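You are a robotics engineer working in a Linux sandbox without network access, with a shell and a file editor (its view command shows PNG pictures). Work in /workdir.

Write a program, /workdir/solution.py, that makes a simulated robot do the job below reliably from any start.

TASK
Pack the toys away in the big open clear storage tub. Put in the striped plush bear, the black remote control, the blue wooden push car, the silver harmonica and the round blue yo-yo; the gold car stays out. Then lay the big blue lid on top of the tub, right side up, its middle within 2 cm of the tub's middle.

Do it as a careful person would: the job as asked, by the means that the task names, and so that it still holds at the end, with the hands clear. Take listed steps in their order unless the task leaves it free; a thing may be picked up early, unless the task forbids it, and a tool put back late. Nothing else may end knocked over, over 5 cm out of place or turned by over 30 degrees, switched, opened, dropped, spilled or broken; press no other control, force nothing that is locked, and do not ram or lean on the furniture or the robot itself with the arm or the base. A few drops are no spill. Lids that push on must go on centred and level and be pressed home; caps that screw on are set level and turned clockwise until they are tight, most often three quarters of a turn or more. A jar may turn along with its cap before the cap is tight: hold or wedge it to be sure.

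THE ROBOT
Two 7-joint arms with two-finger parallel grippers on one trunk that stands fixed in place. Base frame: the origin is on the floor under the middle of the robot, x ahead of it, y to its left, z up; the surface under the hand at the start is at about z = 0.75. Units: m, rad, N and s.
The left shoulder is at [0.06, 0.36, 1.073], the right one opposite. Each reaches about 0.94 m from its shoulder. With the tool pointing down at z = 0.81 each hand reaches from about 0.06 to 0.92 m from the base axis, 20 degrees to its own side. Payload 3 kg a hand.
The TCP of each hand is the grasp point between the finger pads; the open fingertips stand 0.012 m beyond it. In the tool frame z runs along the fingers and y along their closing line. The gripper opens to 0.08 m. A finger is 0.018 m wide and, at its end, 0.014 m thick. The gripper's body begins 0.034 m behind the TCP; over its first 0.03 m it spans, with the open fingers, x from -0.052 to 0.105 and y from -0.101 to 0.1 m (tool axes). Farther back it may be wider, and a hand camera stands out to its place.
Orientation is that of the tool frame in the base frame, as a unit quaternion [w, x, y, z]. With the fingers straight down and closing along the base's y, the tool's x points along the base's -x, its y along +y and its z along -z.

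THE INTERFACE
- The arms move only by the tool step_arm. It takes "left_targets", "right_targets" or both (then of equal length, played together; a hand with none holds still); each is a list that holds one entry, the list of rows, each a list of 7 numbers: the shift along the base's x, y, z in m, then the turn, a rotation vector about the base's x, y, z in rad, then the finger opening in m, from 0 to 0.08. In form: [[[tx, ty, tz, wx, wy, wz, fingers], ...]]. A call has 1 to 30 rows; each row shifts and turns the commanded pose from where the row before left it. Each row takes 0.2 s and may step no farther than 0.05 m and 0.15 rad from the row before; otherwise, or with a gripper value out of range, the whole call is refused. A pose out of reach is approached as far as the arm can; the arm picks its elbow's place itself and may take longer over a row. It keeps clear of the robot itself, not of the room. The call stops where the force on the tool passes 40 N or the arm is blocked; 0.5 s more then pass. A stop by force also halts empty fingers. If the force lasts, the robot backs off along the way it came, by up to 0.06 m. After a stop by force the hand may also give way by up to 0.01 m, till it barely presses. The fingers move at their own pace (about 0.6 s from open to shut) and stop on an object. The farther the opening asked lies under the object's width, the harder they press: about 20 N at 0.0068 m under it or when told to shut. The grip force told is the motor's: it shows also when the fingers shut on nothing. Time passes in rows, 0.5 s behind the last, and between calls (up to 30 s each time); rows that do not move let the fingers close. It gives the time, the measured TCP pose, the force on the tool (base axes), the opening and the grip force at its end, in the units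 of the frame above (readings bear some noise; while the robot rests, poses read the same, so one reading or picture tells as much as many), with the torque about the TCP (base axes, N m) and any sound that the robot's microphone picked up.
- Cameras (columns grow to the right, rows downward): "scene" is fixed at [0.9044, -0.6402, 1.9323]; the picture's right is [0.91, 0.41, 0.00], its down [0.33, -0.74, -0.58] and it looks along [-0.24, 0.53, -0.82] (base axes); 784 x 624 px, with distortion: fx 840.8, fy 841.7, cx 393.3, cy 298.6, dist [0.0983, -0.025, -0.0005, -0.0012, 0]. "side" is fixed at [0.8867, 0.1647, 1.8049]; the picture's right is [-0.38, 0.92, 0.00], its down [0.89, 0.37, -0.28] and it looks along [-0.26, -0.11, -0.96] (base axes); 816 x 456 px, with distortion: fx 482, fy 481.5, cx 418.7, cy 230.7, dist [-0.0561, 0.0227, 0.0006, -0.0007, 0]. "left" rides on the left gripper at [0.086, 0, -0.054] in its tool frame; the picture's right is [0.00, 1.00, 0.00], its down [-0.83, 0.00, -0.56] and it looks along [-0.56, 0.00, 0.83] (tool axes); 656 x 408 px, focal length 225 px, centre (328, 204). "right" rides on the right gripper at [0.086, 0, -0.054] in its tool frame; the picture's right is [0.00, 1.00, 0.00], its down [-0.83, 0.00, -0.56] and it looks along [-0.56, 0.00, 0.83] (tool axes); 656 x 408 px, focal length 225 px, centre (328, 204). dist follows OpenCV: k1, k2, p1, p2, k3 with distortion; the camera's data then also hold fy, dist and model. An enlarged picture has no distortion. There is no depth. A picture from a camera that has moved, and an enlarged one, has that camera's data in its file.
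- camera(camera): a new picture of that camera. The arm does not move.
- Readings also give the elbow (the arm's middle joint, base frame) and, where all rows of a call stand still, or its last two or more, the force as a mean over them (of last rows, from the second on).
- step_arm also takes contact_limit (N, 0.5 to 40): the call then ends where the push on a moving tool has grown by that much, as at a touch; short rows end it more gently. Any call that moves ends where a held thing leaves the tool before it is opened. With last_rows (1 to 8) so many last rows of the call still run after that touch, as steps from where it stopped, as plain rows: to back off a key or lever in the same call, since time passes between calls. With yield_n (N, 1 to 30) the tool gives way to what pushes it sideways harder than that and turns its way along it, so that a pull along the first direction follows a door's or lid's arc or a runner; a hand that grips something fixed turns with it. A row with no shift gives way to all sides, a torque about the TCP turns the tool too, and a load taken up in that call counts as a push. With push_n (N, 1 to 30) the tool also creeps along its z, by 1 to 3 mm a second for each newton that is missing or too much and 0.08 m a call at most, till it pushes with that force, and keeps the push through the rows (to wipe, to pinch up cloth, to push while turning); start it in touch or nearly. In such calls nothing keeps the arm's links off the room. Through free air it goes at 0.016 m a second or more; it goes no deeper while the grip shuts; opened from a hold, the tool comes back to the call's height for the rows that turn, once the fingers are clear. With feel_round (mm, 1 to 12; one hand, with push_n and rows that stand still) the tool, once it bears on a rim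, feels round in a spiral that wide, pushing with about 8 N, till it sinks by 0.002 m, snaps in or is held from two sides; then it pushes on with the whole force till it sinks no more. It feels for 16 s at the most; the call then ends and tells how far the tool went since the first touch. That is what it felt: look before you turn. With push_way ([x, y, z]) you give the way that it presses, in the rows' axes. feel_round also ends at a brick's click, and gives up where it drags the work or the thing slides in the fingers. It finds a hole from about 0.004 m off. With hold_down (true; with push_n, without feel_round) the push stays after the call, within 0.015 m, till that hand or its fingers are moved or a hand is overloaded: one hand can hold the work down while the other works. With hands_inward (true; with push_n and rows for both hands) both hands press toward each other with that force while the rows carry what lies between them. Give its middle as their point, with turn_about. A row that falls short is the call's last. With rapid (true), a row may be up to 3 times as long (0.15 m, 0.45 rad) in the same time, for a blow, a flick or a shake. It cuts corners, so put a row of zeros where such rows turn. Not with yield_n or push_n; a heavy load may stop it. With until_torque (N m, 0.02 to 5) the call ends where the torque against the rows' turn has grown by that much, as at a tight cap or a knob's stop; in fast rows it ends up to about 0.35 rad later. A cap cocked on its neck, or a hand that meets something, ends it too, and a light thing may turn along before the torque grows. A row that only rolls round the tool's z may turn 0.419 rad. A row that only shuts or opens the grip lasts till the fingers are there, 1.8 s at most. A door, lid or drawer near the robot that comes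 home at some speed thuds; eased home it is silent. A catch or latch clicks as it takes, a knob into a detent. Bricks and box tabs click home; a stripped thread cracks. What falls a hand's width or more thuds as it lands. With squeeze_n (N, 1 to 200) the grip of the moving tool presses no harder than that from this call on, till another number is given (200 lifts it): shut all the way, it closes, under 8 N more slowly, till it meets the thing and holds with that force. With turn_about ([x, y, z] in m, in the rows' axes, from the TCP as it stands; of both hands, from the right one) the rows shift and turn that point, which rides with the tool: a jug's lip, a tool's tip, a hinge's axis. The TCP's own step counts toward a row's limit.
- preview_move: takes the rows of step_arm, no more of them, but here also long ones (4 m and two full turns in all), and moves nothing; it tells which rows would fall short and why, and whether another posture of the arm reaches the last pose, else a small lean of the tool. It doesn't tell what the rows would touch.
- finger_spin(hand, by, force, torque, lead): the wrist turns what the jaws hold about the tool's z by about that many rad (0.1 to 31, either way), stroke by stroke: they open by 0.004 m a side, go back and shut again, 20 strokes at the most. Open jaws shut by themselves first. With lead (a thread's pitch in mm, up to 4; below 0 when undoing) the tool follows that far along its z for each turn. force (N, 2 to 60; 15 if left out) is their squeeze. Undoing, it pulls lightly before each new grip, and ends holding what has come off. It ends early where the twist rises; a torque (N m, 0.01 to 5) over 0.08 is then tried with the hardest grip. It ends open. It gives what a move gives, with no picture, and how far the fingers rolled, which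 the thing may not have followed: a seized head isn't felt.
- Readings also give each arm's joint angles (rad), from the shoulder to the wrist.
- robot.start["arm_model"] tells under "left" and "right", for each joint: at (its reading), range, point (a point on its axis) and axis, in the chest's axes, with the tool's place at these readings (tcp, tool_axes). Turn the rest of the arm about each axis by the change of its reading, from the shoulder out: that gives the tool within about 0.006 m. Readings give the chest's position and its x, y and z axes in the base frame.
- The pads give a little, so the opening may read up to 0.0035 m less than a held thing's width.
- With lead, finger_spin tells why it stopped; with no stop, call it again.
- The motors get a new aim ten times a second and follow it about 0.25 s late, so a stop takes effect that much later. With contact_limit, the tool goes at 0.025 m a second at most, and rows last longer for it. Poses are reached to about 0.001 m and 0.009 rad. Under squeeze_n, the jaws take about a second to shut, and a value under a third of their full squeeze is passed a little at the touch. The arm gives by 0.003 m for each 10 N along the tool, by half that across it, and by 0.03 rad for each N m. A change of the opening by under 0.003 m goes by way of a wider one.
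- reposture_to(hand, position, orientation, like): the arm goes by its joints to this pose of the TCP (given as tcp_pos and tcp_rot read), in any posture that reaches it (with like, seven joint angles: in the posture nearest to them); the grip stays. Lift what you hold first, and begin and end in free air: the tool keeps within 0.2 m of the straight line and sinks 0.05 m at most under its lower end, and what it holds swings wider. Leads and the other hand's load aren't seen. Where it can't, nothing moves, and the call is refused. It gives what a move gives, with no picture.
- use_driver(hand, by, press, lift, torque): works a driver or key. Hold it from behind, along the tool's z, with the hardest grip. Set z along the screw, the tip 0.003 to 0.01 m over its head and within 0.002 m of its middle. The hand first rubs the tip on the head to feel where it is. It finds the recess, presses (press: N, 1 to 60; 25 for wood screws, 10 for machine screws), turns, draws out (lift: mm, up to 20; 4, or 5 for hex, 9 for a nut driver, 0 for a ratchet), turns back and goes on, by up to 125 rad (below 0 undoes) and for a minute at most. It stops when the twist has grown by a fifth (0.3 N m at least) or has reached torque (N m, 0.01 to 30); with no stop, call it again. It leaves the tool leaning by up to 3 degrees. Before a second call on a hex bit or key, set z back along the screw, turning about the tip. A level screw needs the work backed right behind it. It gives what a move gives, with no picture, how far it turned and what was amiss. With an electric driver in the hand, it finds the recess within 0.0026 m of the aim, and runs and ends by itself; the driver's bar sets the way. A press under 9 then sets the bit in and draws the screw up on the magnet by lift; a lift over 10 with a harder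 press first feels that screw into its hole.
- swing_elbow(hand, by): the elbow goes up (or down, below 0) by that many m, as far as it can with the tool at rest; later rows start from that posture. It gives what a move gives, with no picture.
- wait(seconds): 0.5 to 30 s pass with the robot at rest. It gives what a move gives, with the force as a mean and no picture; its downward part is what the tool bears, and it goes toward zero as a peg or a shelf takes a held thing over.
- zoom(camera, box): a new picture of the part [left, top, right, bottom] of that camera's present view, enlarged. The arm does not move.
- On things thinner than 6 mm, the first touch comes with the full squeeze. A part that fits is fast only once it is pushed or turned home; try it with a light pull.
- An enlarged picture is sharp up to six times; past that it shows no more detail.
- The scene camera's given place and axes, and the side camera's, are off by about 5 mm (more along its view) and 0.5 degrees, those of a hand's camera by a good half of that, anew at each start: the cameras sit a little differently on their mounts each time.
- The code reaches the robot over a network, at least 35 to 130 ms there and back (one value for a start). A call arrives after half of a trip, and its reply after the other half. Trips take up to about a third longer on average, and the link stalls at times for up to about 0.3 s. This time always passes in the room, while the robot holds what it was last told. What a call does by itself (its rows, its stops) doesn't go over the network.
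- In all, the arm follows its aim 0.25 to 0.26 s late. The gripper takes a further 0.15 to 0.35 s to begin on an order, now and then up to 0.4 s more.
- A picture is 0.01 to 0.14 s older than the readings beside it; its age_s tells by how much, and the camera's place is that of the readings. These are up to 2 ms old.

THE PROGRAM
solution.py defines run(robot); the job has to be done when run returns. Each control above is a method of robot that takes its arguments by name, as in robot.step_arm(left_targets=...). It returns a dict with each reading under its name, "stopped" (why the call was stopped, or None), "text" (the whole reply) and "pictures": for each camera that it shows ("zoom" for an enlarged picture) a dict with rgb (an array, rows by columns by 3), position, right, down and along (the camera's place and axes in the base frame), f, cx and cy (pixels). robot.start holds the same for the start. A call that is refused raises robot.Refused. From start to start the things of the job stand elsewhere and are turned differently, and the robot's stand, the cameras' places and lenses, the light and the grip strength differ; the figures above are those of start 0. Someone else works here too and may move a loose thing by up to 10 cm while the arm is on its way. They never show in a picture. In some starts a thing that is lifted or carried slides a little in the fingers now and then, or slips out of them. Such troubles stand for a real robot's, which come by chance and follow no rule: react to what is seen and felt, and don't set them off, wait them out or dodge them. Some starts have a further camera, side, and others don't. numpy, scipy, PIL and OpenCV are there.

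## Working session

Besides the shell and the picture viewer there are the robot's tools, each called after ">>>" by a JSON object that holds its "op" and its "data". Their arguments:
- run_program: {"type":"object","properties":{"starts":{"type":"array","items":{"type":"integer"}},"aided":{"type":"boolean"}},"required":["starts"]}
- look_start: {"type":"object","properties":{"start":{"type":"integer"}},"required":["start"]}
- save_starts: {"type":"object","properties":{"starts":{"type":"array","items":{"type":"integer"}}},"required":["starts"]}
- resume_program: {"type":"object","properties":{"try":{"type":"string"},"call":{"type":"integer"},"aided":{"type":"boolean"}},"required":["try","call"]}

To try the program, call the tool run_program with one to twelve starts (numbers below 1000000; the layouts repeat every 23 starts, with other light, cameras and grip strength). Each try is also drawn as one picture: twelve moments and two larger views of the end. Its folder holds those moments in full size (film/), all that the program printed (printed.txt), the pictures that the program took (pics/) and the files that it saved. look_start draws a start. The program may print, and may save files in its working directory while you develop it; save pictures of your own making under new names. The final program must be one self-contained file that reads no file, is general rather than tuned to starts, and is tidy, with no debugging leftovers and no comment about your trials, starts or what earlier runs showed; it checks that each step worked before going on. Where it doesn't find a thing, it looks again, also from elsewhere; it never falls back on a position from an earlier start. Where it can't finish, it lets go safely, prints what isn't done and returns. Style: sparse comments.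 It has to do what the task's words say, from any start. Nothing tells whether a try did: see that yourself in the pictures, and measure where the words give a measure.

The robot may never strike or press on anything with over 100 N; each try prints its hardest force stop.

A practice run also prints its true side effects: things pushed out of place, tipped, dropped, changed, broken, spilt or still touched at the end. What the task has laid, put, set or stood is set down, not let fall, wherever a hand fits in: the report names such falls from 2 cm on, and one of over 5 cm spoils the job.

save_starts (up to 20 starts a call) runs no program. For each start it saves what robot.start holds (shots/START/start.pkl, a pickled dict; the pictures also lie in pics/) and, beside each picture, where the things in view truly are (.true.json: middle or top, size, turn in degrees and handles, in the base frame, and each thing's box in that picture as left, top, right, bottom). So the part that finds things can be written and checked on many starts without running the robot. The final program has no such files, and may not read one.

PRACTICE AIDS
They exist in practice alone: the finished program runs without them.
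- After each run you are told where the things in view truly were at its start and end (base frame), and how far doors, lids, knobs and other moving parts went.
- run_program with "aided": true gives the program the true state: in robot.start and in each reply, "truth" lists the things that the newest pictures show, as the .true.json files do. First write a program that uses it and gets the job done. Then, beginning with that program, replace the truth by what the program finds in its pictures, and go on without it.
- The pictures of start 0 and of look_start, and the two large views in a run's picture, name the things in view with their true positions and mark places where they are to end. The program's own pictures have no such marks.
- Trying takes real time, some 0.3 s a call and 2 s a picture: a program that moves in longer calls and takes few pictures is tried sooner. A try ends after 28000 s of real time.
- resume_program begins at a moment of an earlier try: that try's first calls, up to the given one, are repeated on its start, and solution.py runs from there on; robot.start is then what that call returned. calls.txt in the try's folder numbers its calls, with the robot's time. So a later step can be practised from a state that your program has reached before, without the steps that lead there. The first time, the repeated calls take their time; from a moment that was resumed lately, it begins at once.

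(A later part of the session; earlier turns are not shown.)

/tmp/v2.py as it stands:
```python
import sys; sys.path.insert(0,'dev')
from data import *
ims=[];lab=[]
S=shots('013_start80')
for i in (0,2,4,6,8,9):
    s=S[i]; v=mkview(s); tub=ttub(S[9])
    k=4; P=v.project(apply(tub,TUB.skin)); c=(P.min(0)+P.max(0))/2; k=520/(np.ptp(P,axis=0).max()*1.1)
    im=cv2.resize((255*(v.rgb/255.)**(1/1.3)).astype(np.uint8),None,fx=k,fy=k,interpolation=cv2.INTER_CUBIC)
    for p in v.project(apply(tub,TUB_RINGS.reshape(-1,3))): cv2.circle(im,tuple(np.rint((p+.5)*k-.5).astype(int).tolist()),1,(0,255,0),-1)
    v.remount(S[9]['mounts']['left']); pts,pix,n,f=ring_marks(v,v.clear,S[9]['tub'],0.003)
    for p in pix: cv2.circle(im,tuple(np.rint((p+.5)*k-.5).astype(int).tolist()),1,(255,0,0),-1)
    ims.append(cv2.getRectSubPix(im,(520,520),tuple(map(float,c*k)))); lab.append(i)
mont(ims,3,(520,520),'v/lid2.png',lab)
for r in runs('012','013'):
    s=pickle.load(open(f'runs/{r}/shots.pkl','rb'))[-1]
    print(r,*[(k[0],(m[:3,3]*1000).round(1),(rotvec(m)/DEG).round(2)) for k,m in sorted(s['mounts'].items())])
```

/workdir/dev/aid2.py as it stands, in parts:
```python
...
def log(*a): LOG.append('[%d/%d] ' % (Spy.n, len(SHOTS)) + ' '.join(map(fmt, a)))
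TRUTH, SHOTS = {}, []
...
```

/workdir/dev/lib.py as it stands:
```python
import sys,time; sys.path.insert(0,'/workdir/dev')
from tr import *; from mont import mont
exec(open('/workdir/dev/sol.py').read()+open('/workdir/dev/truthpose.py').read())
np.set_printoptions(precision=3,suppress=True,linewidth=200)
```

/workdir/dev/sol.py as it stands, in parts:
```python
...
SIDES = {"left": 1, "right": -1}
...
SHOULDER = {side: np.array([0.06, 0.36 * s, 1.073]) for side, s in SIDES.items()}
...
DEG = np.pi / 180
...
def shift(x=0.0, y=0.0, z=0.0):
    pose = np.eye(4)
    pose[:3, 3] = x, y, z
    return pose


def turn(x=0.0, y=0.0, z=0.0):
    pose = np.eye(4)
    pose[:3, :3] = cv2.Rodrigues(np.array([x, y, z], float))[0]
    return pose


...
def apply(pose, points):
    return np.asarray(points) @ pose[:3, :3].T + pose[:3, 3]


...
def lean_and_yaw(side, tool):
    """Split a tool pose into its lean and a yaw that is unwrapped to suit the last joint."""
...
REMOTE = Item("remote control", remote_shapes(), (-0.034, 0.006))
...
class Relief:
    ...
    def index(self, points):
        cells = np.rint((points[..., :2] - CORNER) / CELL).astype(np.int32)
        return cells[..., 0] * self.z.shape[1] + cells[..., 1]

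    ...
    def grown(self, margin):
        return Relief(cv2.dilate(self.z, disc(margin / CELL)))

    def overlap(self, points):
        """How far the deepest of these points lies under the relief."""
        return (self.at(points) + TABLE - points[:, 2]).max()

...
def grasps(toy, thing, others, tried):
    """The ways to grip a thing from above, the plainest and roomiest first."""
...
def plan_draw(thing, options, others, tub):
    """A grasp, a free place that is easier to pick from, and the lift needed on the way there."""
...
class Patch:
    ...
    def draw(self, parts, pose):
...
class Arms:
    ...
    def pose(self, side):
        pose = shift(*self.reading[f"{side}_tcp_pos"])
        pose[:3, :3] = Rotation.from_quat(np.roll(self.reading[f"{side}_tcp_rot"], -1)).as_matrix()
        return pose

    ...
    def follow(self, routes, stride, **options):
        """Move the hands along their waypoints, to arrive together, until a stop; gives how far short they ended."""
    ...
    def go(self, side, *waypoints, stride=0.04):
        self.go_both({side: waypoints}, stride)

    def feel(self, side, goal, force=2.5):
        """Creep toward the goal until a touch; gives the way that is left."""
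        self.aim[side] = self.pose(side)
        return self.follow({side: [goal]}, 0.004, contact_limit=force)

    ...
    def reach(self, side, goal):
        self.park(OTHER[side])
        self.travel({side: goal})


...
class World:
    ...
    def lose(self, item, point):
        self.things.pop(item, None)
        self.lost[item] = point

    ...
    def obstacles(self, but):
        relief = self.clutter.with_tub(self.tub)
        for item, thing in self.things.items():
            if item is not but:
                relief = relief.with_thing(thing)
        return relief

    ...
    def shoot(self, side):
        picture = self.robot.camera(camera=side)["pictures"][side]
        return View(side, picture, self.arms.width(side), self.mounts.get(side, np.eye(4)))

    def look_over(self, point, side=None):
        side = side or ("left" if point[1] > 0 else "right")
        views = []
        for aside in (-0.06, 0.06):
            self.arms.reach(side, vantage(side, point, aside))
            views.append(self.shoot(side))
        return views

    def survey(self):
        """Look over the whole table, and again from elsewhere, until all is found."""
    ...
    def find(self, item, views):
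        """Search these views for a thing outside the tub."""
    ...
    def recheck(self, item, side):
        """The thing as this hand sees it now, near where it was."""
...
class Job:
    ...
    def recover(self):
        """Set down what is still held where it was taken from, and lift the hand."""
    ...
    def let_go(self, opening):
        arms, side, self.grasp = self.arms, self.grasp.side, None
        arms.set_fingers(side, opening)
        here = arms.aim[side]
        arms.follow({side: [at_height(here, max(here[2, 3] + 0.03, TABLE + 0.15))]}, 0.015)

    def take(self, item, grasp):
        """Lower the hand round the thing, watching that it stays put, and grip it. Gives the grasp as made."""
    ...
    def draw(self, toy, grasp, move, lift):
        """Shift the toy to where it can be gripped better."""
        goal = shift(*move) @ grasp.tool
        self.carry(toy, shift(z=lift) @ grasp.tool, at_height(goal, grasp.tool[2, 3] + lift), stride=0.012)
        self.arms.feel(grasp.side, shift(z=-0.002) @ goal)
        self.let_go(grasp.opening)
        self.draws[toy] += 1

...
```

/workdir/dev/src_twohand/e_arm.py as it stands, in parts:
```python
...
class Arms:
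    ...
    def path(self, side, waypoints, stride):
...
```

View /workdir/v/k320.png

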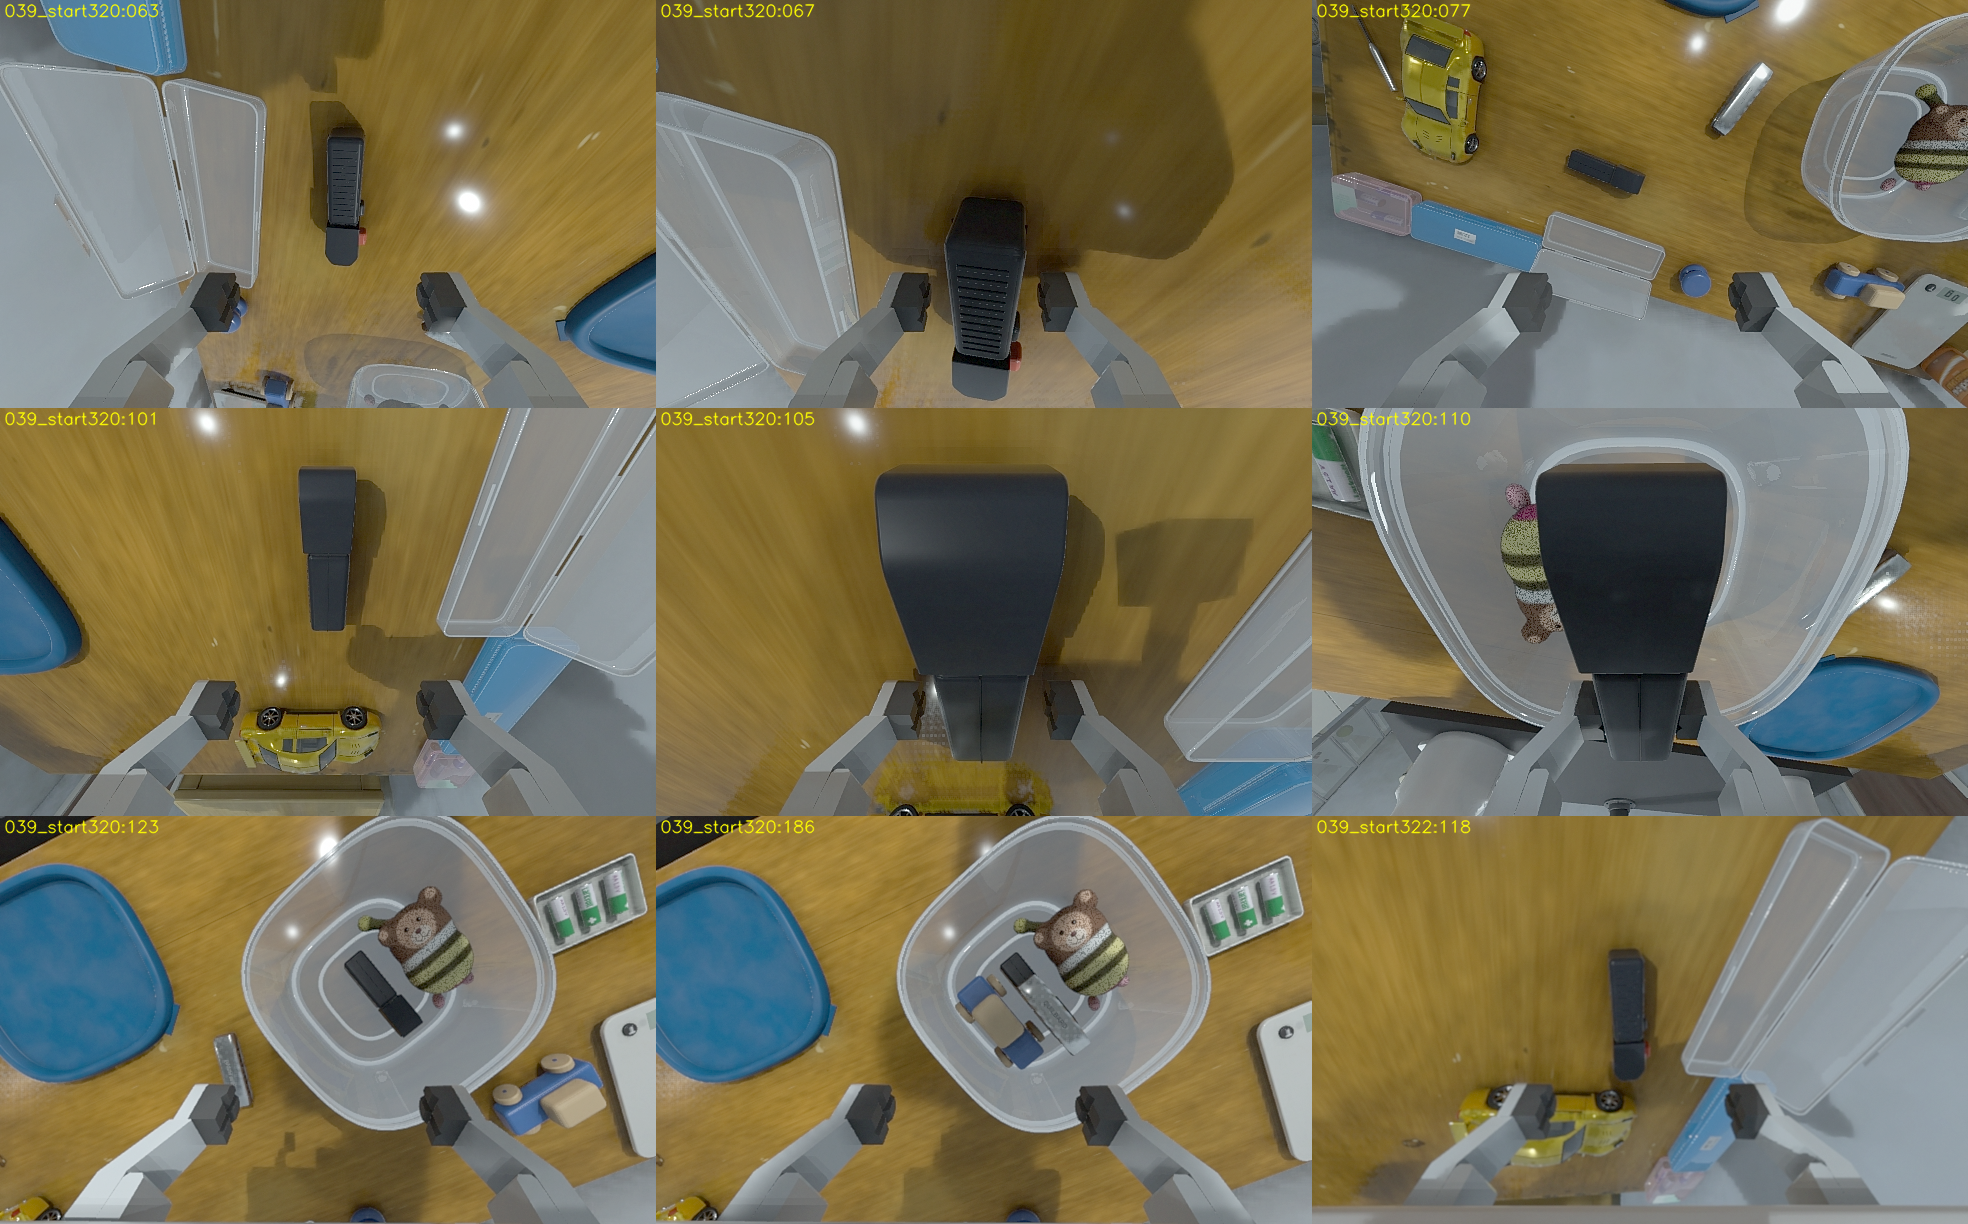

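```bash
cd /workdir; cat src/e_arm.py src/f_world.py; cat dev/aid2.py dev/brief.sh
```

```text
# ---------------------------------------------------------------- moving

TRAVEL = TABLE + 0.22
UPPER_ARM, FOREARM = 0.3266, 0.3928


def plain_posture(side, tool):
    """Joint angles, roughly, with the elbow upright between shoulder and wrist."""
    x, y, z = reach = wrist_of(side, tool) - SHOULDER[side]
    span = min(np.linalg.norm(reach), WRIST_REACH)
    raised = np.arccos((span ** 2 + UPPER_ARM ** 2 - FOREARM ** 2) / (2 * span * UPPER_ARM))
    bent = np.arccos((span ** 2 - UPPER_ARM ** 2 - FOREARM ** 2) / (2 * FOREARM * UPPER_ARM))
    shoulder, elbow = np.arctan2(np.hypot(x, y), z) - raised - 14.6 * DEG, bent + 26.7 * DEG
    wrist = np.pi - shoulder - elbow - np.arcsin(tool[:2, 2] @ unit(reach[:2]))
    s = SIDES[side]
    return np.array([-s * np.arctan2(y, x), shoulder, 0, elbow, 0, wrist, s * lean_and_yaw(side, tool)[2] - np.pi / 4])


class Arms:
    """Straight, guarded moves of the two hands, and their latest readings."""

    def __init__(self, robot):
        self.robot, self.reading = robot, robot.start
        self.aim = {side: self.pose(side) for side in SIDES}
        self.opening = dict.fromkeys(SIDES, OPEN)

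    def pose(self, side):
        pose = shift(*self.reading[f"{side}_tcp_pos"])
        pose[:3, :3] = Rotation.from_quat(np.roll(self.reading[f"{side}_tcp_rot"], -1)).as_matrix()
        return pose

    def width(self, side):
        return self.reading[f"{side}_width"]

    def holds(self, side):
        self.reading = self.robot.wait(seconds=0.5)
        return self.opening[side] == 0 and self.width(side) > 0.005

    def rows(self, side, waypoints, stride):
        rows, here = [], self.aim[side]
        for goal in waypoints:
            start, end = (np.r_[pose[:3, 3], np.hstack(lean_and_yaw(side, pose)[:2])] for pose in (here, goal))
            change = end - start
            swing = np.linalg.norm(change[3:6]) + abs(change[6])
            count = int(np.ceil(max(np.linalg.norm(change[:3]) / stride, swing / min(0.14, 5 * stride), 1)))
            pace = np.ones(count) if count < 3 else np.r_[0.3, 0.7, np.ones(count), 0.6, 0.3, 0.15]
            for part in np.cumsum(pace) / pace.sum():
                state = start + part * change
                there = shift(*state[:3]) @ turn(*state[3:6]) @ turn(z=state[6]) @ DOWN
                step = np.r_[there[:3, 3] - here[:3, 3], rotvec(there @ np.linalg.inv(here)), self.opening[side]]
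                rows.append(step.tolist())
                here = there
        return rows

    def follow(self, routes, stride, **options):
        """Move the hands along their waypoints, to arrive together, until a stop; gives how far short they ended."""
        rows = {side: self.rows(side, route, stride) for side, route in routes.items()}
        count = max(map(len, rows.values()))
        for side in rows:
            rows[side][:0] = [[0.0] * 6 + [float(self.opening[side])]] * (count - len(rows[side]))
        for first in range(0, count, 30):
            targets = {f"{side}_targets": [rows[side][first:first + 30]] for side in rows}
            self.reading = self.robot.step_arm(**targets, **options)
            if self.reading["stopped"]:
                break
        misses = []
        for side, route in routes.items():
            off = np.linalg.inv(self.pose(side)) @ route[-1]
            misses.append(max(np.linalg.norm(off[:3, 3]), 0.1 * np.linalg.norm(rotvec(off))))
            self.aim[side] = self.pose(side) if self.reading["stopped"] or misses[-1] > 0.006 else route[-1]
        return max(misses)

    def go_both(self, routes, stride=0.04):
        if self.follow(routes, stride) > 0.012 or self.reading["stopped"]:
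            raise Halt(self.reading["stopped"] or "the arm fell short")

    def go(self, side, *waypoints, stride=0.04):
        self.go_both({side: waypoints}, stride)

    def feel(self, side, goal, force=2.5):
        """Creep toward the goal until a touch; gives the way that is left."""
        self.aim[side] = self.pose(side)
        return self.follow({side: [goal]}, 0.004, contact_limit=force)

    def set_fingers(self, side, opening, squeeze=200):
        self.opening[side] = opening
        self.follow({side: [self.aim[side]]}, 0.04, squeeze_n=squeeze)

    def route(self, side, goal):
        """Up, across at a height that clears the tub, and down."""
        here = self.aim[side]
        if gap(here, goal) < 0.012 and np.abs(here - goal)[:3, :3].max() < 0.12:
            return [goal]
        return [at_height(pose, TRAVEL) for pose in (here, goal) if pose[2, 3] < TRAVEL - 0.005] + [goal]

    def unwind(self, side):
        """Bring a drifted elbow upright, since the arm cannot stretch out from such a posture."""
        if abs(self.reading[f"{side}_joint angles"][2]) < 0.4:
            return
        self.follow({side: [at_height(self.aim[side], max(self.aim[side][2, 3], TRAVEL + 0.03))]}, 0.04)
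        pose = self.pose(side)
        with suppress(self.robot.Refused):
            self.reading = self.robot.reposture_to(
                hand=side, position=pose[:3, 3].tolist(), like=plain_posture(side, pose).tolist(),
                orientation=np.roll(Rotation.from_matrix(pose[:3, :3]).as_quat(), 1).tolist())
            self.aim[side] = pose

    def travel(self, goals):
        """Take the empty hands to these poses, opening them on the way."""
        for side in goals:
            self.unwind(side)
            self.opening[side] = OPEN
        self.go_both({side: self.route(side, goal) for side, goal in goals.items()})

    def park(self, side):
        rest = shift(0.52, 0.6 * SIDES[side], TABLE + 0.33) @ DOWN
        if gap(self.aim[side], rest) > 0.02:
            self.travel({side: rest})

    def reach(self, side, goal):
        self.park(OTHER[side])
        self.travel({side: goal})


# ---------------------------------------------------------------- keeping track

# Camera places for the left hand, mirrored for the right: x, y, height, heading and slant.
TOURS = (((0.40, 0.24, 0.36, 0, 12), (0.58, 0.36, 0.30, -75, 26), (0.62, 0.20, 0.32, -5, 32), (0.56, 0.44, 0.36, 0, 20)),
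         ((0.66, 0.34, 0.32, 0, 24), (0.52, 0.17, 0.36, -15, 14), (0.34, 0.30, 0.34, -40, 14), (0.42, 0.50, 0.38, 15, 14)))
FOUND, SEEN = 0.52, 0.4


def vantage(side, point, aside):
    """A pose for looking down on a point, as steeply as the reach allows."""
    out = point[:2] - SHOULDER[side][:2]
    heading, height = np.arctan2(out[1], out[0]), np.clip(point[2] - TABLE + 0.26, 0.31, 0.37)
    for slant in np.arange(8, 60, 4) * DEG:
        place = apply(shift(*point) @ turn(z=heading), (-0.31 * np.tan(slant - 8 * DEG), aside, 0))
        tool = looking_from(*place[:2], height, heading, slant)
        if reachable(side, tool, 0.02):
            break
    return tool


def drift(a, b):
    """The farthest that any point of a thing lies apart between two sightings."""
    if a.shape is not b.shape:
        return np.inf
    return np.linalg.norm(apply(a.pose, a.shape.hull) - apply(b.pose, a.shape.hull), axis=1).max()


class World:
    """What is known of the things, and the looks that keep it up to date."""

    def __init__(self, robot, arms):
        self.robot, self.arms = robot, arms
        self.mounts = {}
        self.tub = self.clutter = None
        self.mapped = False
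        self.things, self.lost = {}, {}
        self.vacated = []
        self.inspection = None

    def lose(self, item, point):
        self.things.pop(item, None)
        self.lost[item] = point

    def put(self, item, thing):
        self.lost.pop(item, None)
        self.things[item] = thing

    def in_tub(self, point, margin=0.0):
        return squircle_norm(self.tub, point[..., :2]) < TUB_WALL + margin

    def packed(self, but=None):
        return {item: thing for item, thing in self.things.items()
                if item in TOYS and item is not but and self.in_tub(thing.middle)}

    def blue_toys(self):
        return [self.things[toy] for toy in (CAR, YOYO) if toy in self.things]

    def over_tub(self, but=None):
        """What may hide the tub or a toy in it."""
        lid = self.things.get(LID)
        return list(self.packed(but).values()) + ([lid] if lid and lid.top > TABLE + 0.05 else [])

    def obstacles(self, but):
        relief = self.clutter.with_tub(self.tub)
        for item, thing in self.things.items():
            if item is not but:
                relief = relief.with_thing(thing)
        return relief

    def surround(self, item):
        others = [thing for other, thing in self.things.items() if other is not item and other is not LID]
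        if item is LID or item in self.packed():
            return Surround(others)
        return Surround(others + [Sighting(TUB, self.tub)], self.clutter)

    def shoot(self, side):
        picture = self.robot.camera(camera=side)["pictures"][side]
        return View(side, picture, self.arms.width(side), self.mounts.get(side, np.eye(4)))

    def look_over(self, point, side=None):
        side = side or ("left" if point[1] > 0 else "right")
        views = []
        for aside in (-0.06, 0.06):
            self.arms.reach(side, vantage(side, point, aside))
            views.append(self.shoot(side))
        return views

    def survey(self):
        """Look over the whole table, and again from elsewhere, until all is found."""
        for number, tour in enumerate(TOURS * 2):
            views = []
            for x, y, height, heading, slant in tour:
                self.arms.travel({side: looking_from(x, s * y, height, s * heading * DEG, slant * DEG)
                                  for side, s in SIDES.items()})
                views += map(self.shoot, SIDES)
            if not self.find_tub(views):
                continue
            if not self.mounts:
                self.calibrate(views)
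            if number > 1 or not self.mapped:
                self.clutter, self.mapped = map_clutter(views), False
            for item in (LID, BEAR, CAR, YOYO, REMOTE, HARMONICA):
                if item not in self.things:
                    self.find(item, views)
            if len(self.things) > len(TOYS):
                if not self.mapped:
                    self.clutter, self.mapped = map_clutter(views, [*self.things.values(), Sighting(TUB, self.tub)]), True
                return
        missing = ["tub"] if self.tub is None else [item.name for item in (*TOYS, LID) if item not in self.things]
        raise GiveUp("these are not to be seen: " + ", ".join(missing))

    def calibrate(self, views):
        """Find how the cameras sit on their mounts, from these views and steep ones of the empty tub."""
        steep = [view for side in SIDES for view in self.look_over(self.tub[:3, 3], side)]
        before = self.tub
        if self.find_tub(steep):
            self.tub, self.mounts, _ = fit_tub(steep + views * int(gap(before, self.tub) < 0.012), self.tub, calibrate=True)

    def move_tub(self, tub):
        if self.tub is not None:
            tub = on_table(*tub[:2, 3], yaw_of(self.tub) + wrap(yaw_of(tub) - yaw_of(self.tub), np.pi / 2))
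            for thing in self.packed().values():
                thing.pose = tub @ np.linalg.inv(self.tub) @ thing.pose
        self.tub = tub

    def track_tub(self, views, hiders=()):
        """Tells whether the tub is still seen about where it was. A single view is trusted only for a clear move."""
        tub, _, share = fit_tub(views, self.tub, [*hiders, *self.over_tub()])
        seen = share > 0.7 or share > 0.4 and gap(tub, self.tub) < 0.006
        if seen and (len(views) > 1 or gap(tub, self.tub) > 0.006):
            self.move_tub(tub)
        return seen

    def find_tub(self, views, hiders=()):
        if self.tub is not None and self.track_tub(views, hiders):
            return True
        fits = [fit_tub(views, guess, hiders) for guess in guess_tub(views)]
        tub, _, share = max(fits, key=lambda fit: fit[2], default=(None, None, 0))
        if share > 0.55:
            self.move_tub(tub)
        return share > 0.55

    def find(self, item, views):
        """Search these views for a thing outside the tub."""
        surround = self.surround(item)
        allowed = (PLAN[..., 0] > 0.2) & (np.abs(PLAN[..., 1]) < 0.7)
        if item is not LID:
            taken = self.clutter
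            for thing in surround.things:
                taken = taken if thing.shape is TUB else taken.with_thing(thing)
            allowed &= (taken.at(PLAN) == 0) & ~self.in_tub(PLAN, 0.008)
        misses = sum(np.linalg.norm(PLAN - place[:2], axis=2) < 0.03 for other, place in self.vacated if other is item)
        allowed &= misses < (2 if self.mapped else 1)
        may_lean = item is LID and item in self.lost
        thing = find_thing(views, item, surround, allowed, (0.0, 0.05, LID_SEAT) if may_lean else (0.0,))
        if thing and may_lean:
            lid = fit_lid(views, thing, self.blue_toys())
            if lid.score > thing.score - 0.02 and (lid.tilt > 2 * DEG or max(lid.top, thing.top) > TABLE + 0.02):
                thing = lid
        if thing and thing.score > FOUND:
            self.put(item, thing)
        return item in self.things

    def recheck(self, item, side):
        """The thing as this hand sees it now, near where it was."""
        thing = self.things[item]
        matcher = Matcher([self.shoot(side)], thing, self.surround(item))
        best = matcher.fit(thing, FLAT)
        if self.arms.aim[side][2, 3] > thing.top + 0.03 and thing.tilt < DEG:
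            other = matcher.fit_any(item, thing)
            best = other if other.score > best.score + 0.015 else best
        return matcher.scored(best)

    def inspect(self):
        """Measure the tub and what lies in it or on it."""
        lid = self.things.get(LID)
        if lid and (self.in_tub(lid.middle) or lid.bottom > TABLE + 0.07):
            return self.inspect_lid(lid)
        views = self.look_over(self.tub[:3, 3])
        if not self.find_tub(views):
            return self.survey()
        if self.inspection:
            for view, earlier in zip(views, self.inspection[0]):
                # Steel has the colour of the tub's floor, so there it shows only as a change.
                new = novelty(view, earlier, self.tub @ np.linalg.inv(self.inspection[1]))
                view.paints.update({colour: view.paints[colour] * new for colour in ("steel", "steel flank")})
        for toy in TOYS[::-1]:
            if toy in self.packed() or toy in self.lost and self.in_tub(self.lost[toy], 0.1):
                self.find_inside(toy, views)
        if HARMONICA in self.things and HARMONICA not in self.packed():
            self.inspection = views, self.tub

    def inspect_lid(self, lid):
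        lid = fit_lid(self.look_over(lid.middle), lid, self.blue_toys())
        if lid.score < FOUND:
            return self.lose(LID, lid.middle)
        self.put(LID, lid)
        # The lid lies this low only with the rim in its groove, and then it shows where the tub is.
        if lid.tilt < 2 * DEG and abs(lid.pose[2, 3] - TABLE - LID_SEAT) < 0.003:
            self.move_tub(lid.pose)

    def find_inside(self, toy, views):
        surround = Surround(self.over_tub(toy))
        fits = []
        if toy in self.things:
            matcher = Matcher(views, self.things[toy], surround)
            if matcher.whole < 0.6:
                return
            fits.append(matcher.scored(matcher.fit(self.things[toy], LOOSE)))
        if not fits or fits[0].score < FOUND:
            fits.append(find_thing(views, toy, surround, self.in_tub(PLAN), (TUB_FLOOR, 0.04)))
        best = max(filter(None, fits), key=lambda fit: fit.score, default=None)
        risen = best and toy in self.things and best.top > self.things[toy].top + 0.02
        if best and best.score > (FOUND if risen else SEEN):
            self.put(toy, best)

    def refresh(self):
        """Look for what was lost round where it was last, then in the tub, then everywhere."""
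        if self.tub is None:
            self.survey()
        for item, point in list(self.lost.items()):
            self.find(item, self.look_over(point))
        self.inspect()
        if self.lost:
            self.vacated += self.lost.items()
            self.survey()


import pickle, time, traceback
np.set_printoptions(precision=3, suppress=True, linewidth=200)
NAMES[LID] = 'blue tub lid'
def fmt(x):
    if isinstance(x, (float, np.floating)): return '%.3f' % x
    if isinstance(x, tuple): return '(' + ' '.join(map(fmt, x)) + ')'
    return str(x)
LOG = []
def log(*a): LOG.append('[%d/%d] ' % (Spy.n, len(SHOTS)) + ' '.join(map(fmt, a)))
TRUTH, SHOTS = {}, []
WATCH = [*NAMES.values(), 'clear storage tub', 'gold toy car']
class Spy:
    n = 0
    def __init__(s, r): s.r = r; s.start = r.start; s.Refused = r.Refused; s.note(r.start)
    def note(s, o):
        for t in o.get('truth') or ():
            old = TRUTH.get(t['name'])
            if old and t['name'] in WATCH and 'left_width' in o:
                d = np.subtract(t['centre'], old['centre'])
                if np.linalg.norm(d) > 0.004 and (o['left_gripper_force'] < 3 and o['right_gripper_force'] < 3 or t['name'] in WATCH[-2:]): log('   t %.0f %s moved' % (o['clock'], t['name']), d, 'tilt', t.get('tilt'))
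            TRUTH[t['name']] = t
        if o.get('stopped') and 'as much as was asked' not in o['stopped']: log('   STOP', o['stopped'][:160])
        return o
    def __getattr__(s, k):
        def f(**a):
            Spy.n += 1
            try: o = s.note(getattr(s.r, k)(**a))
            except s.Refused as e: log('   REFUSED', k, str(e)[:200]); raise
            if k == 'reposture_to': log('   reposture', a['hand'], np.array(a['like']), np.array(o[a['hand'] + '_joint angles']))
            return o
        return f
def terr(item, th):
    t = TRUTH.get(NAMES[item])
    if not t: return ''
    h = {BEAR: 0.03, CAR: 0.0353}.get(item, th.shape.height / 2) if th.shape is item.shapes[0] else th.shape.height / 2
    e = (apply(th.pose, [0, 0, h]) - t['centre']) * 1000
    dy = wrap(yaw_of(th.pose) - yaw_of(true_pose(t)), th.shape.period * DEG or 1e-6) / DEG
    return '%s%s e%s y%.0f t%.0f/%s s%.2f' % (item.name.split()[-1][:4], item.shapes.index(th.shape) or '', e.round().astype(int), dy, th.tilt / DEG, t.get('tilt'), th.score)
def tuberr(w):
    t = TRUTH.get('clear storage tub')
    return t and 'tub e%s y%.0f' % (((w.tub[:2, 3] - t['centre'][:2]) * 1000).round().astype(int), wrap(yaw_of(w.tub) / DEG - t['yaw'], 90))
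def hook(cls, name, after=None, before=None):
    f = getattr(cls, name) if cls else globals()[name]
    def g(*a, **k):
        before and before(*a, **k)
        r = f(*a, **k)
        after and after(r, *a, **k)
        return r
    setattr(cls, name, g) if cls else globals().__setitem__(name, g)
def shot(v, w, side):
    tag = '/'.join(f.name for f in traceback.extract_stack()[-7:-2] if f.name != 'g')
    p = dict(rgb=cv2.imencode('.png', v.rgb)[1], f=v.f, cx=v.centre[0] + .5, cy=v.centre[1] + .5, position=v.given[:3, 3], right=v.given[:3, 0], down=v.given[:3, 1], along=v.given[:3, 2])
    SHOTS.append(dict(tag=tag, side=side, pic=p, truth=dict(TRUTH), mounts=w.mounts, tub=w.tub, things={i.name: (i.shapes.index(t.shape), t.pose) for i, t in w.things.items()}, lost={i.name: p for i, p in w.lost.items()}, last={k: x for k, x in w.arms.reading.items() if k not in ('pictures', 'truth', 'text')}))
hook(World, 'shoot', shot)
hook(World, 'survey', lambda r, w: log('survey', tuberr(w), *[terr(i, t) for i, t in w.things.items()]))
hook(World, 'inspect', lambda r, w: log('inspect', tuberr(w), *[terr(i, t) for i, t in w.things.items() if w.in_tub(t.middle)]))
hook(World, 'find', lambda r, w, i, v: len(v) < 4 and log('find', terr(i, w.things[i]) if r else 'FAILED'))
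hook(World, 'recheck', lambda r, w, i, s: log('  recheck', terr(i, r), 'drift', drift(w.things[i], r)))
hook(World, 'track_tub', lambda r, w, v, h=(): (h or not r) and log('  track', r, tuberr(w)))
hook(Job, 'take', lambda r, j, i, g: log('  width', j.arms.width(g.side)), lambda j, i, g: log('TAKE', i.name, g.side, 'cost', g.cost, 'grip', (g.grip.x, g.grip.angle, g.grip.risk), 'lean', (lean_and_yaw(g.side, g.tool)[0][:2] / DEG).round()))
hook(Job, 'draw', None, lambda j, t, g, m, l: log('  DRAW', m, l))
hook(Job, 'stow', None, lambda j, t, sh, g, s: log('  stow fall', s.fall, 'cost', s.cost, 'rest', s.rest[2, 3] - TABLE))
hook(Arms, 'feel', lambda r, *a: r > 0.003 and log('  feel left', r))
hook(Halt, '__init__', lambda r, h, m: log('HALT', m[:100]))
hook(None, 'fit_held_lid', lambda r, *a: log('  held', terr(LID, r)))
_run = run
def run(robot):
    t = time.process_time()
    try: _run(Spy(robot))
    finally:
        pickle.dump(SHOTS, open('shots.pkl', 'wb')); log('cpu', time.process_time() - t)
        open('log.txt', 'w').write('\n'.join(LOG) + '\n')
#!/bin/bash
# brief.sh RUN : notable events of each try
for d in /workdir/runs/$1_start*; do echo "== ${d##*_} $(cat $d/printed.txt 2>/dev/null | tr -d '\n' | cut -c1-200)"
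python - $d <<'P'
import sys,re
for l in open(sys.argv[1]+'/log.txt'):
    l=re.sub(' +',' ',l.strip()); show=False
    if re.search('HALT|FAILED|REFUSED|DRAW|track False',l): show=True
    if 'STOP' in l and 'left the tool' not in l: show=True
    m=re.search(r'moved \[(.*)\]',l)
    if m:
        d=[abs(float(x)) for x in m[1].split()]; show=max(d)>.02 or 'gold' in l or ('tub moved' in l and max(d)>.007)
    m=re.search(r'feel left (\S+)',l)
    if m: show=float(m[1])>.0075
    m=re.search(r'TAKE.*cost (\S+)',l)
    if m: show=float(m[1])>7
    if 'survey' in l and not re.match(r'\[2[0-5]/12',l): show=True
    if show: print('  ',re.sub(r'stopped in row (\d+) \(\w+ hand\): ',r'row \1 ',l)[:110])
P
done
```

```bash
cd /workdir; cat dev/truthpose.py dev/build.sh dev/data.py dev/ed.py; sed -n 1,40p dev/e9.py; sed -n 180,229p runs/039_start320/calls.txt | tr '\n' ';'
```

```text
NAMES = {BEAR: 'striped plush bear', REMOTE: 'black remote control', CAR: 'blue wooden push car', HARMONICA: 'harmonica', YOYO: 'yo-yo'}
def true_pose(t):
    c = np.array(t['centre'])
    if 'corners' in t:
        C = np.array(t['corners']); ant = C[np.argmax(np.linalg.norm(C - c, axis=1))] - c
        yaw = np.arctan2(ant[1], ant[0]) - np.arctan2(np.sqrt(max(0, 0.039**2 - (ant[2] + 0.001)**2)), 0.076) + np.pi
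        return on_table(c[0], c[1], yaw, c[2] - 0.78)
    h = {'blue wooden push car': 0.0353}.get(t['name'], t['size'][2] / 2)
    return on_table(c[0], c[1], t['yaw'] * DEG, c[2] - h - TABLE)
#!/bin/bash
cd /workdir; cat src/[a-z]_*.py > dev/sol.py; cat dev/sol.py "$@" > solution.py
from lib import *
def shots(r):
    S=pickle.load(open(f'/workdir/runs/{r}/shots.pkl','rb'))
    for s in S: s['pic']['rgb']=cv2.imdecode(s['pic']['rgb'],1)
    return S
def runs(*pats): return sorted(p.split('/')[-2] for pat in pats for p in glob.glob(f'/workdir/runs/{pat}*/shots.pkl'))
def ttub(s): t=s['truth']['clear storage tub']; return on_table(*t['centre'][:2],t['yaw']*DEG)
def mkview(s,mount=np.eye(4)): return View(s['side'],s['pic'],s['last'][s['side']+'_width'],mount)
def perr(a,b,per=2*np.pi): return np.r_[(a[:3,3]-b[:3,3])*1000,wrap(yaw_of(a)-yaw_of(b),per)/DEG].round(1)
MOUNTS=pickle.load(open('/workdir/dev/mounts.pkl','rb'))
def outline(im,v,th,k=1,col=(0,255,0)):
    for p in th.shape.parts:
        h=cv2.convexHull(np.rint(((v.project(apply(th.pose,p.skin))+.5)*k-.5)*16).astype(np.int32)); cv2.polylines(im,[h],True,col,1,cv2.LINE_AA,4)
def crop(v,things,size=400,gain=1.5,pad=1.25):
    P=v.project(apply(things[0].pose,things[0].shape.skin)); c=(P.min(0)+P.max(0))/2; k=size/(np.ptp(P,axis=0).max()*pad)
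    k=min(k,5); im=cv2.resize((255*(v.rgb/255.)**(1/gain)).astype(np.uint8),None,fx=k,fy=k,interpolation=cv2.INTER_CUBIC)
    for th,col in zip(things,[(0,255,0),(255,0,0),(0,255,255),(255,0,255),(255,255,0)]): outline(im,v,th,k,col)
    return cv2.getRectSubPix(im,(size,size),tuple(map(float,c*k)))
ITEMS={i.name:i for i in (*TOYS,LID)}
def world_at(r,idx):
    S=shots(r); MM=pickle.load(open('/workdir/dev/m13.pkl','rb')); w=World(None,None); w.mounts=MM.get(r) or S[-1]['mounts']
    things=lambda s:{ITEMS[n]:Sighting(ITEMS[n].shapes[k],p) for n,(k,p) in s['things'].items()}
    s=next(s for s in S if 'inspect' in s['tag'])
    w.clutter=map_clutter([mkview(x,w.mounts[x['side']]) for x in S[:8]],[*things(s).values(),Sighting(TUB,s['tub'])])
    w.things,w.tub=things(S[idx]),S[idx]['tub']
    return w,S
def gs(g): return '%s c%.1f x%.3f z%.3f r%.1f op%.3f lean%s'%(g.side,g.cost,g.grip.x,g.grip.z,g.grip.risk,g.opening,(lean_and_yaw(g.side,g.tool)[0][:2]/DEG).round())
def relief_im(cl,truth):
    im=cv2.applyColorMap(np.clip(cl.z/0.08*255,0,255).astype(np.uint8),cv2.COLORMAP_JET)[:,:,::-1].copy()
    for n,t in truth.items():
        if 'size' in t and 'yaw' in t:
            box=apply(on_table(*t['centre'][:2],t['yaw']*DEG),np.array([(1,1,0),(1,-1,0),(-1,-1,0),(-1,1,0)])*np.array(t['size'])/2)
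            cv2.polylines(im,[np.rint((box[:,:2]-CORNER)/CELL)[:,::-1].astype(np.int32)],True,(255,255,255))
    return im[100:520,150:900][::-1,::-1]
AM=start(0)['arm_model']
def fk(side,q):
    M=AM[side]; T=shift(z=1.073); P=[];A=[]
    for at,p,a,x in zip(M['at'],M['point'],M['axis'],q):
        P.append(apply(T,p)); A.append(T[:3,:3]@a); T=T@shift(*p)@turn(*np.array(a)*(x-at))@shift(*-np.array(p))
    return np.array(P),np.array(A),apply(T,M['tcp'])
def toolof(L,side):
    tool=shift(*L[side+'_tcp_pos']); tool[:3,:3]=Rotation.from_quat(np.roll(L[side+'_tcp_rot'],-1)).as_matrix(); return tool
import json,os
from PIL import Image
def pics(r):
    out=[]
    for f in sorted(glob.glob(f'/workdir/runs/{r}/pics/*.json')):
        n,side=os.path.basename(f)[:-5].split('_',1)
        if side not in SIDES or int(n)==0: continue
        p=json.load(open(f)); p['rgb']=np.array(Image.open(f[:-4]+'png').convert('RGB'))
        v=View(side,p,.08,np.eye(4)); v.n=int(n); v.tool=v.given@np.linalg.inv(shift(*LENS)@turn(y=-LENS_TILT)@turn(z=np.pi/2)); out.append(v)
    return out
def lspics(P):
    for i,v in enumerate(P): print(i,v.n,v.side,v.tool[:3,3].round(3),'z',v.tool[:3,2].round(2),'y',v.tool[:3,1].round(2))
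def sub(f,a,b,n=1):
    f='/workdir/'+f; s=open(f).read(); assert s.count(a)==n,(f,a,s.count(a)); open(f,'w').write(s.replace(a,b))
def between(f,a,b,new):
    f='/workdir/'+f; s=open(f).read(); i=s.index(a); j=s.index(b,i+1) if b else len(s); open(f,'w').write(s[:i]+new+s[j:])


def _run(robot):
    job = Job(robot); w, arms = job.world, job.arms
    w.survey(); shape = YOYO.shapes[0]
    for x, z, sq in ((.012, .030, 10), (.012, .025, 10), (.016, .030, 10), (.016, .025, 10), (.016, .025, 4), (.020, .030, 10), (.020, .025, 10), (.020, .025, 4), (.024, .025, 4), (.024, .025, 10), (.028, .025, 4)):
        c = np.array(TRUTH['yo-yo']['centre'])
        if TRUTH['yo-yo']['tilt'] % 180 > 5: break
        th = w.things[YOYO] = Sighting(shape, on_table(*c[:2], 0))
        shape.grips = [Grip(x, z, .055, firm=False)]
        opts = [g for g in grasps(YOYO, th, w.obstacles(YOYO), []) if abs(np.arccos(-g.tool[2, 2]) / DEG - 38) < .2 and g.tool[:2, 2] @ (c - g.tool[:3, 3])[:2] > 0 and reachable(g.side, g.tool, .004)]
        if not opts or opts[0].cost > 9: log('none', x, z); continue
        g = opts[0]; side = g.side
        try:
            arms.reach(side, shift(z=.08) @ g.tool); left = arms.feel(side, g.tool, 3.5); w.shoot(side)
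            c = np.array(TRUTH['yo-yo']['centre']); d = unit(g.tool[:3, 2] * (1, 1, 0)); p = arms.pose(side)[:3, 3]
            arms.set_fingers(side, 0.0, sq); w1 = arms.width(side); w.shoot(side); c1 = np.array(TRUTH['yo-yo']['centre']); t1 = TRUTH['yo-yo']['tilt']
            arms.follow({side: [shift(*-.012 * d) @ g.tool]}, .006); w2 = arms.width(side)
            arms.holds(side); arms.holds(side); arms.holds(side); w.shoot(side); c2 = np.array(TRUTH['yo-yo']['centre'])
            log('RES', x, z, sq, side, 'cost', g.cost, 'true short', (c - p) @ d, 'z', p[2] - TABLE, 'w %.4f %.4f %.4f' % (w1, w2, arms.width(side)), 'moved', (c1 - c) @ d, (c2 - c) @ d, 'tilt', t1, TRUTH['yo-yo']['tilt'])
        except Halt: pass
        job.grasp = g; job.let_go(.08); w.shoot(side)
180 424.8 s step_arm;181 426.3 s reposture_to;182 428.8 s step_arm;183 428.9 s camera;184 441.8 s step_arm;185 442.5 s step_arm;186 444.1 s reposture_to;187 450.5 s step_arm;188 450.5 s camera;189 451.5 s step_arm;190 456.3 s step_arm;191 456.4 s camera;192 458.0 s step_arm;193 463.8 s step_arm;194 463.8 s camera;195 464.9 s step_arm;196 471.5 s step_arm;197 472.5 s wait;198 474.0 s step_arm;199 476.7 s step_arm;200 482.5 s step_arm;201 483.2 s step_arm;202 484.7 s reposture_to;203 489.1 s step_arm;204 489.1 s camera;205 491.3 s step_arm;206 491.3 s camera;207 496.9 s step_arm;208 496.9 s camera;209 498.4 s step_arm;210 503.0 s step_arm;211 503.0 s camera;212 504.2 s step_arm;213 510.7 s step_arm;214 513.9 s step_arm;215 513.9 s camera;216 514.9 s step_arm;217 515.0 s camera;218 516.0 s step_arm;219 516.0 s camera;220 518.5 s step_arm;221 519.6 s step_arm;222 521.8 s step_arm;223 521.8 s camera;224 526.2 s step_arm;225 529.9 s step_arm;226 530.0 s camera;227 532.1 s step_arm;228 532.2 s camera;229 536.1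 s step_arm;
```

```bash
cd /workdir; cp -r src dev/src_v2; cat > dev/e16.py <<'E'


def _run(robot):
    job = Job(robot); w, arms = job.world, job.arms
    w.survey()
    for x, over, extra in ((0, .007, .003),) * 2 + ((0.02, .007, .003),) * 2 + ((0, .011, .006),) * 2 + ((0, .007, .0),) * 2:
        try:
            if REMOTE not in w.things: w.find(REMOTE, w.look_over(w.lost[REMOTE]))
            th = w.things[REMOTE]; k = REMOTE.shapes.index(th.shape)
            others = w.obstacles(REMOTE); near = others.grown(.008)
            opts = [g for g in grasps(REMOTE, th, others, []) if not g.grip.risk]
            if np.min([np.linalg.norm(th.pose[:2, 3] - SHOULDER[s][:2]) for s in SIDES]) > .8 or others.grown(.04).overlap(apply(th.pose, th.shape.sole)) > 0.002:
                d = plan_draw(th, opts, others.grown(.02), w.tub)
                if d and np.linalg.norm(d[1]) > .015:
                    job.draw(REMOTE, job.take(REMOTE, d[0]), *d[1:]); w.find(REMOTE, w.look_over(w.lost[REMOTE])); th = w.things[REMOTE]
                    opts = [g for g in grasps(REMOTE, th, others, []) if not g.grip.risk]
            g = opts[0]; side = g.side
            arms.reach(side, shift(z=.1) @ g.tool)
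            seen = w.recheck(REMOTE, side); k = REMOTE.shapes.index(seen.shape)
            local = np.linalg.inv(th.pose) @ g.tool; local[:3, 3] = 0
            s = {0: -1, 1: 1, 2: 1, 3: -1}[k]
            h = seen.shape.height - over
            route = [seen.pose @ shift(x, -s * .021 + s * .028, h) @ local @ shift(z=-.012)]
            for a in np.linspace(0, 60, 6):
                p = apply(shift(y=s * .015) @ turn(x=-s * a * DEG), (x, -s * .03, h + extra * min(1, a / 45)))
                route.append(seen.pose @ shift(*p) @ shift(y=s * .028) @ local @ shift(z=-.012))
            t0 = dict(TRUTH['black remote control'])
            arms.opening[side] = .056
            arms.go(side, shift(z=.04) @ route[0]); left = arms.feel(side, route[0])
            miss = arms.follow({side: route[1:]}, .004, contact_limit=4)
            job.grasp = g; job.let_go(.056); w.lose(REMOTE, seen.middle); w.shoot(side)
            t1 = TRUTH['black remote control']
            log('RES', (x, over, extra), 'shape', k, 'h', seen.shape.height, 'lean', (lean_and_yaw(side, g.tool)[0][:2] / DEG).round(), 'left', left, miss, 'tilt', t0['tilt'], t1['tilt'], 'yaw', t1['yaw'] - t0['yaw'], 'moved', np.subtract(t1['centre'], t0['centre']))
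        except Halt: job.recover()
E
dev/build.sh dev/truthpose.py dev/aid2.py dev/e16.py; python -c "
import sys; sys.path.insert(0,'dev')
from sol import *
for s in REMOTE.shapes: print(s.height,[(p.colour,p.low.round(3),p.high.round(3)) for p in s.parts if p.colour=='orange'])"
```

```text
0.031 [('orange', array([-0.04 , -0.018,  0.01 ]), array([-0.024, -0.013,  0.024]))]
0.031 [('orange', array([-0.04 ,  0.013,  0.007]), array([-0.024,  0.018,  0.022]))]
0.029000000000000005 [('orange', array([-0.04 , -0.008, -0.004]), array([-0.024,  0.006,  0.001]))]
0.029000000000000005 [('orange', array([-0.04 , -0.006,  0.028]), array([-0.024,  0.008,  0.033]))]
```

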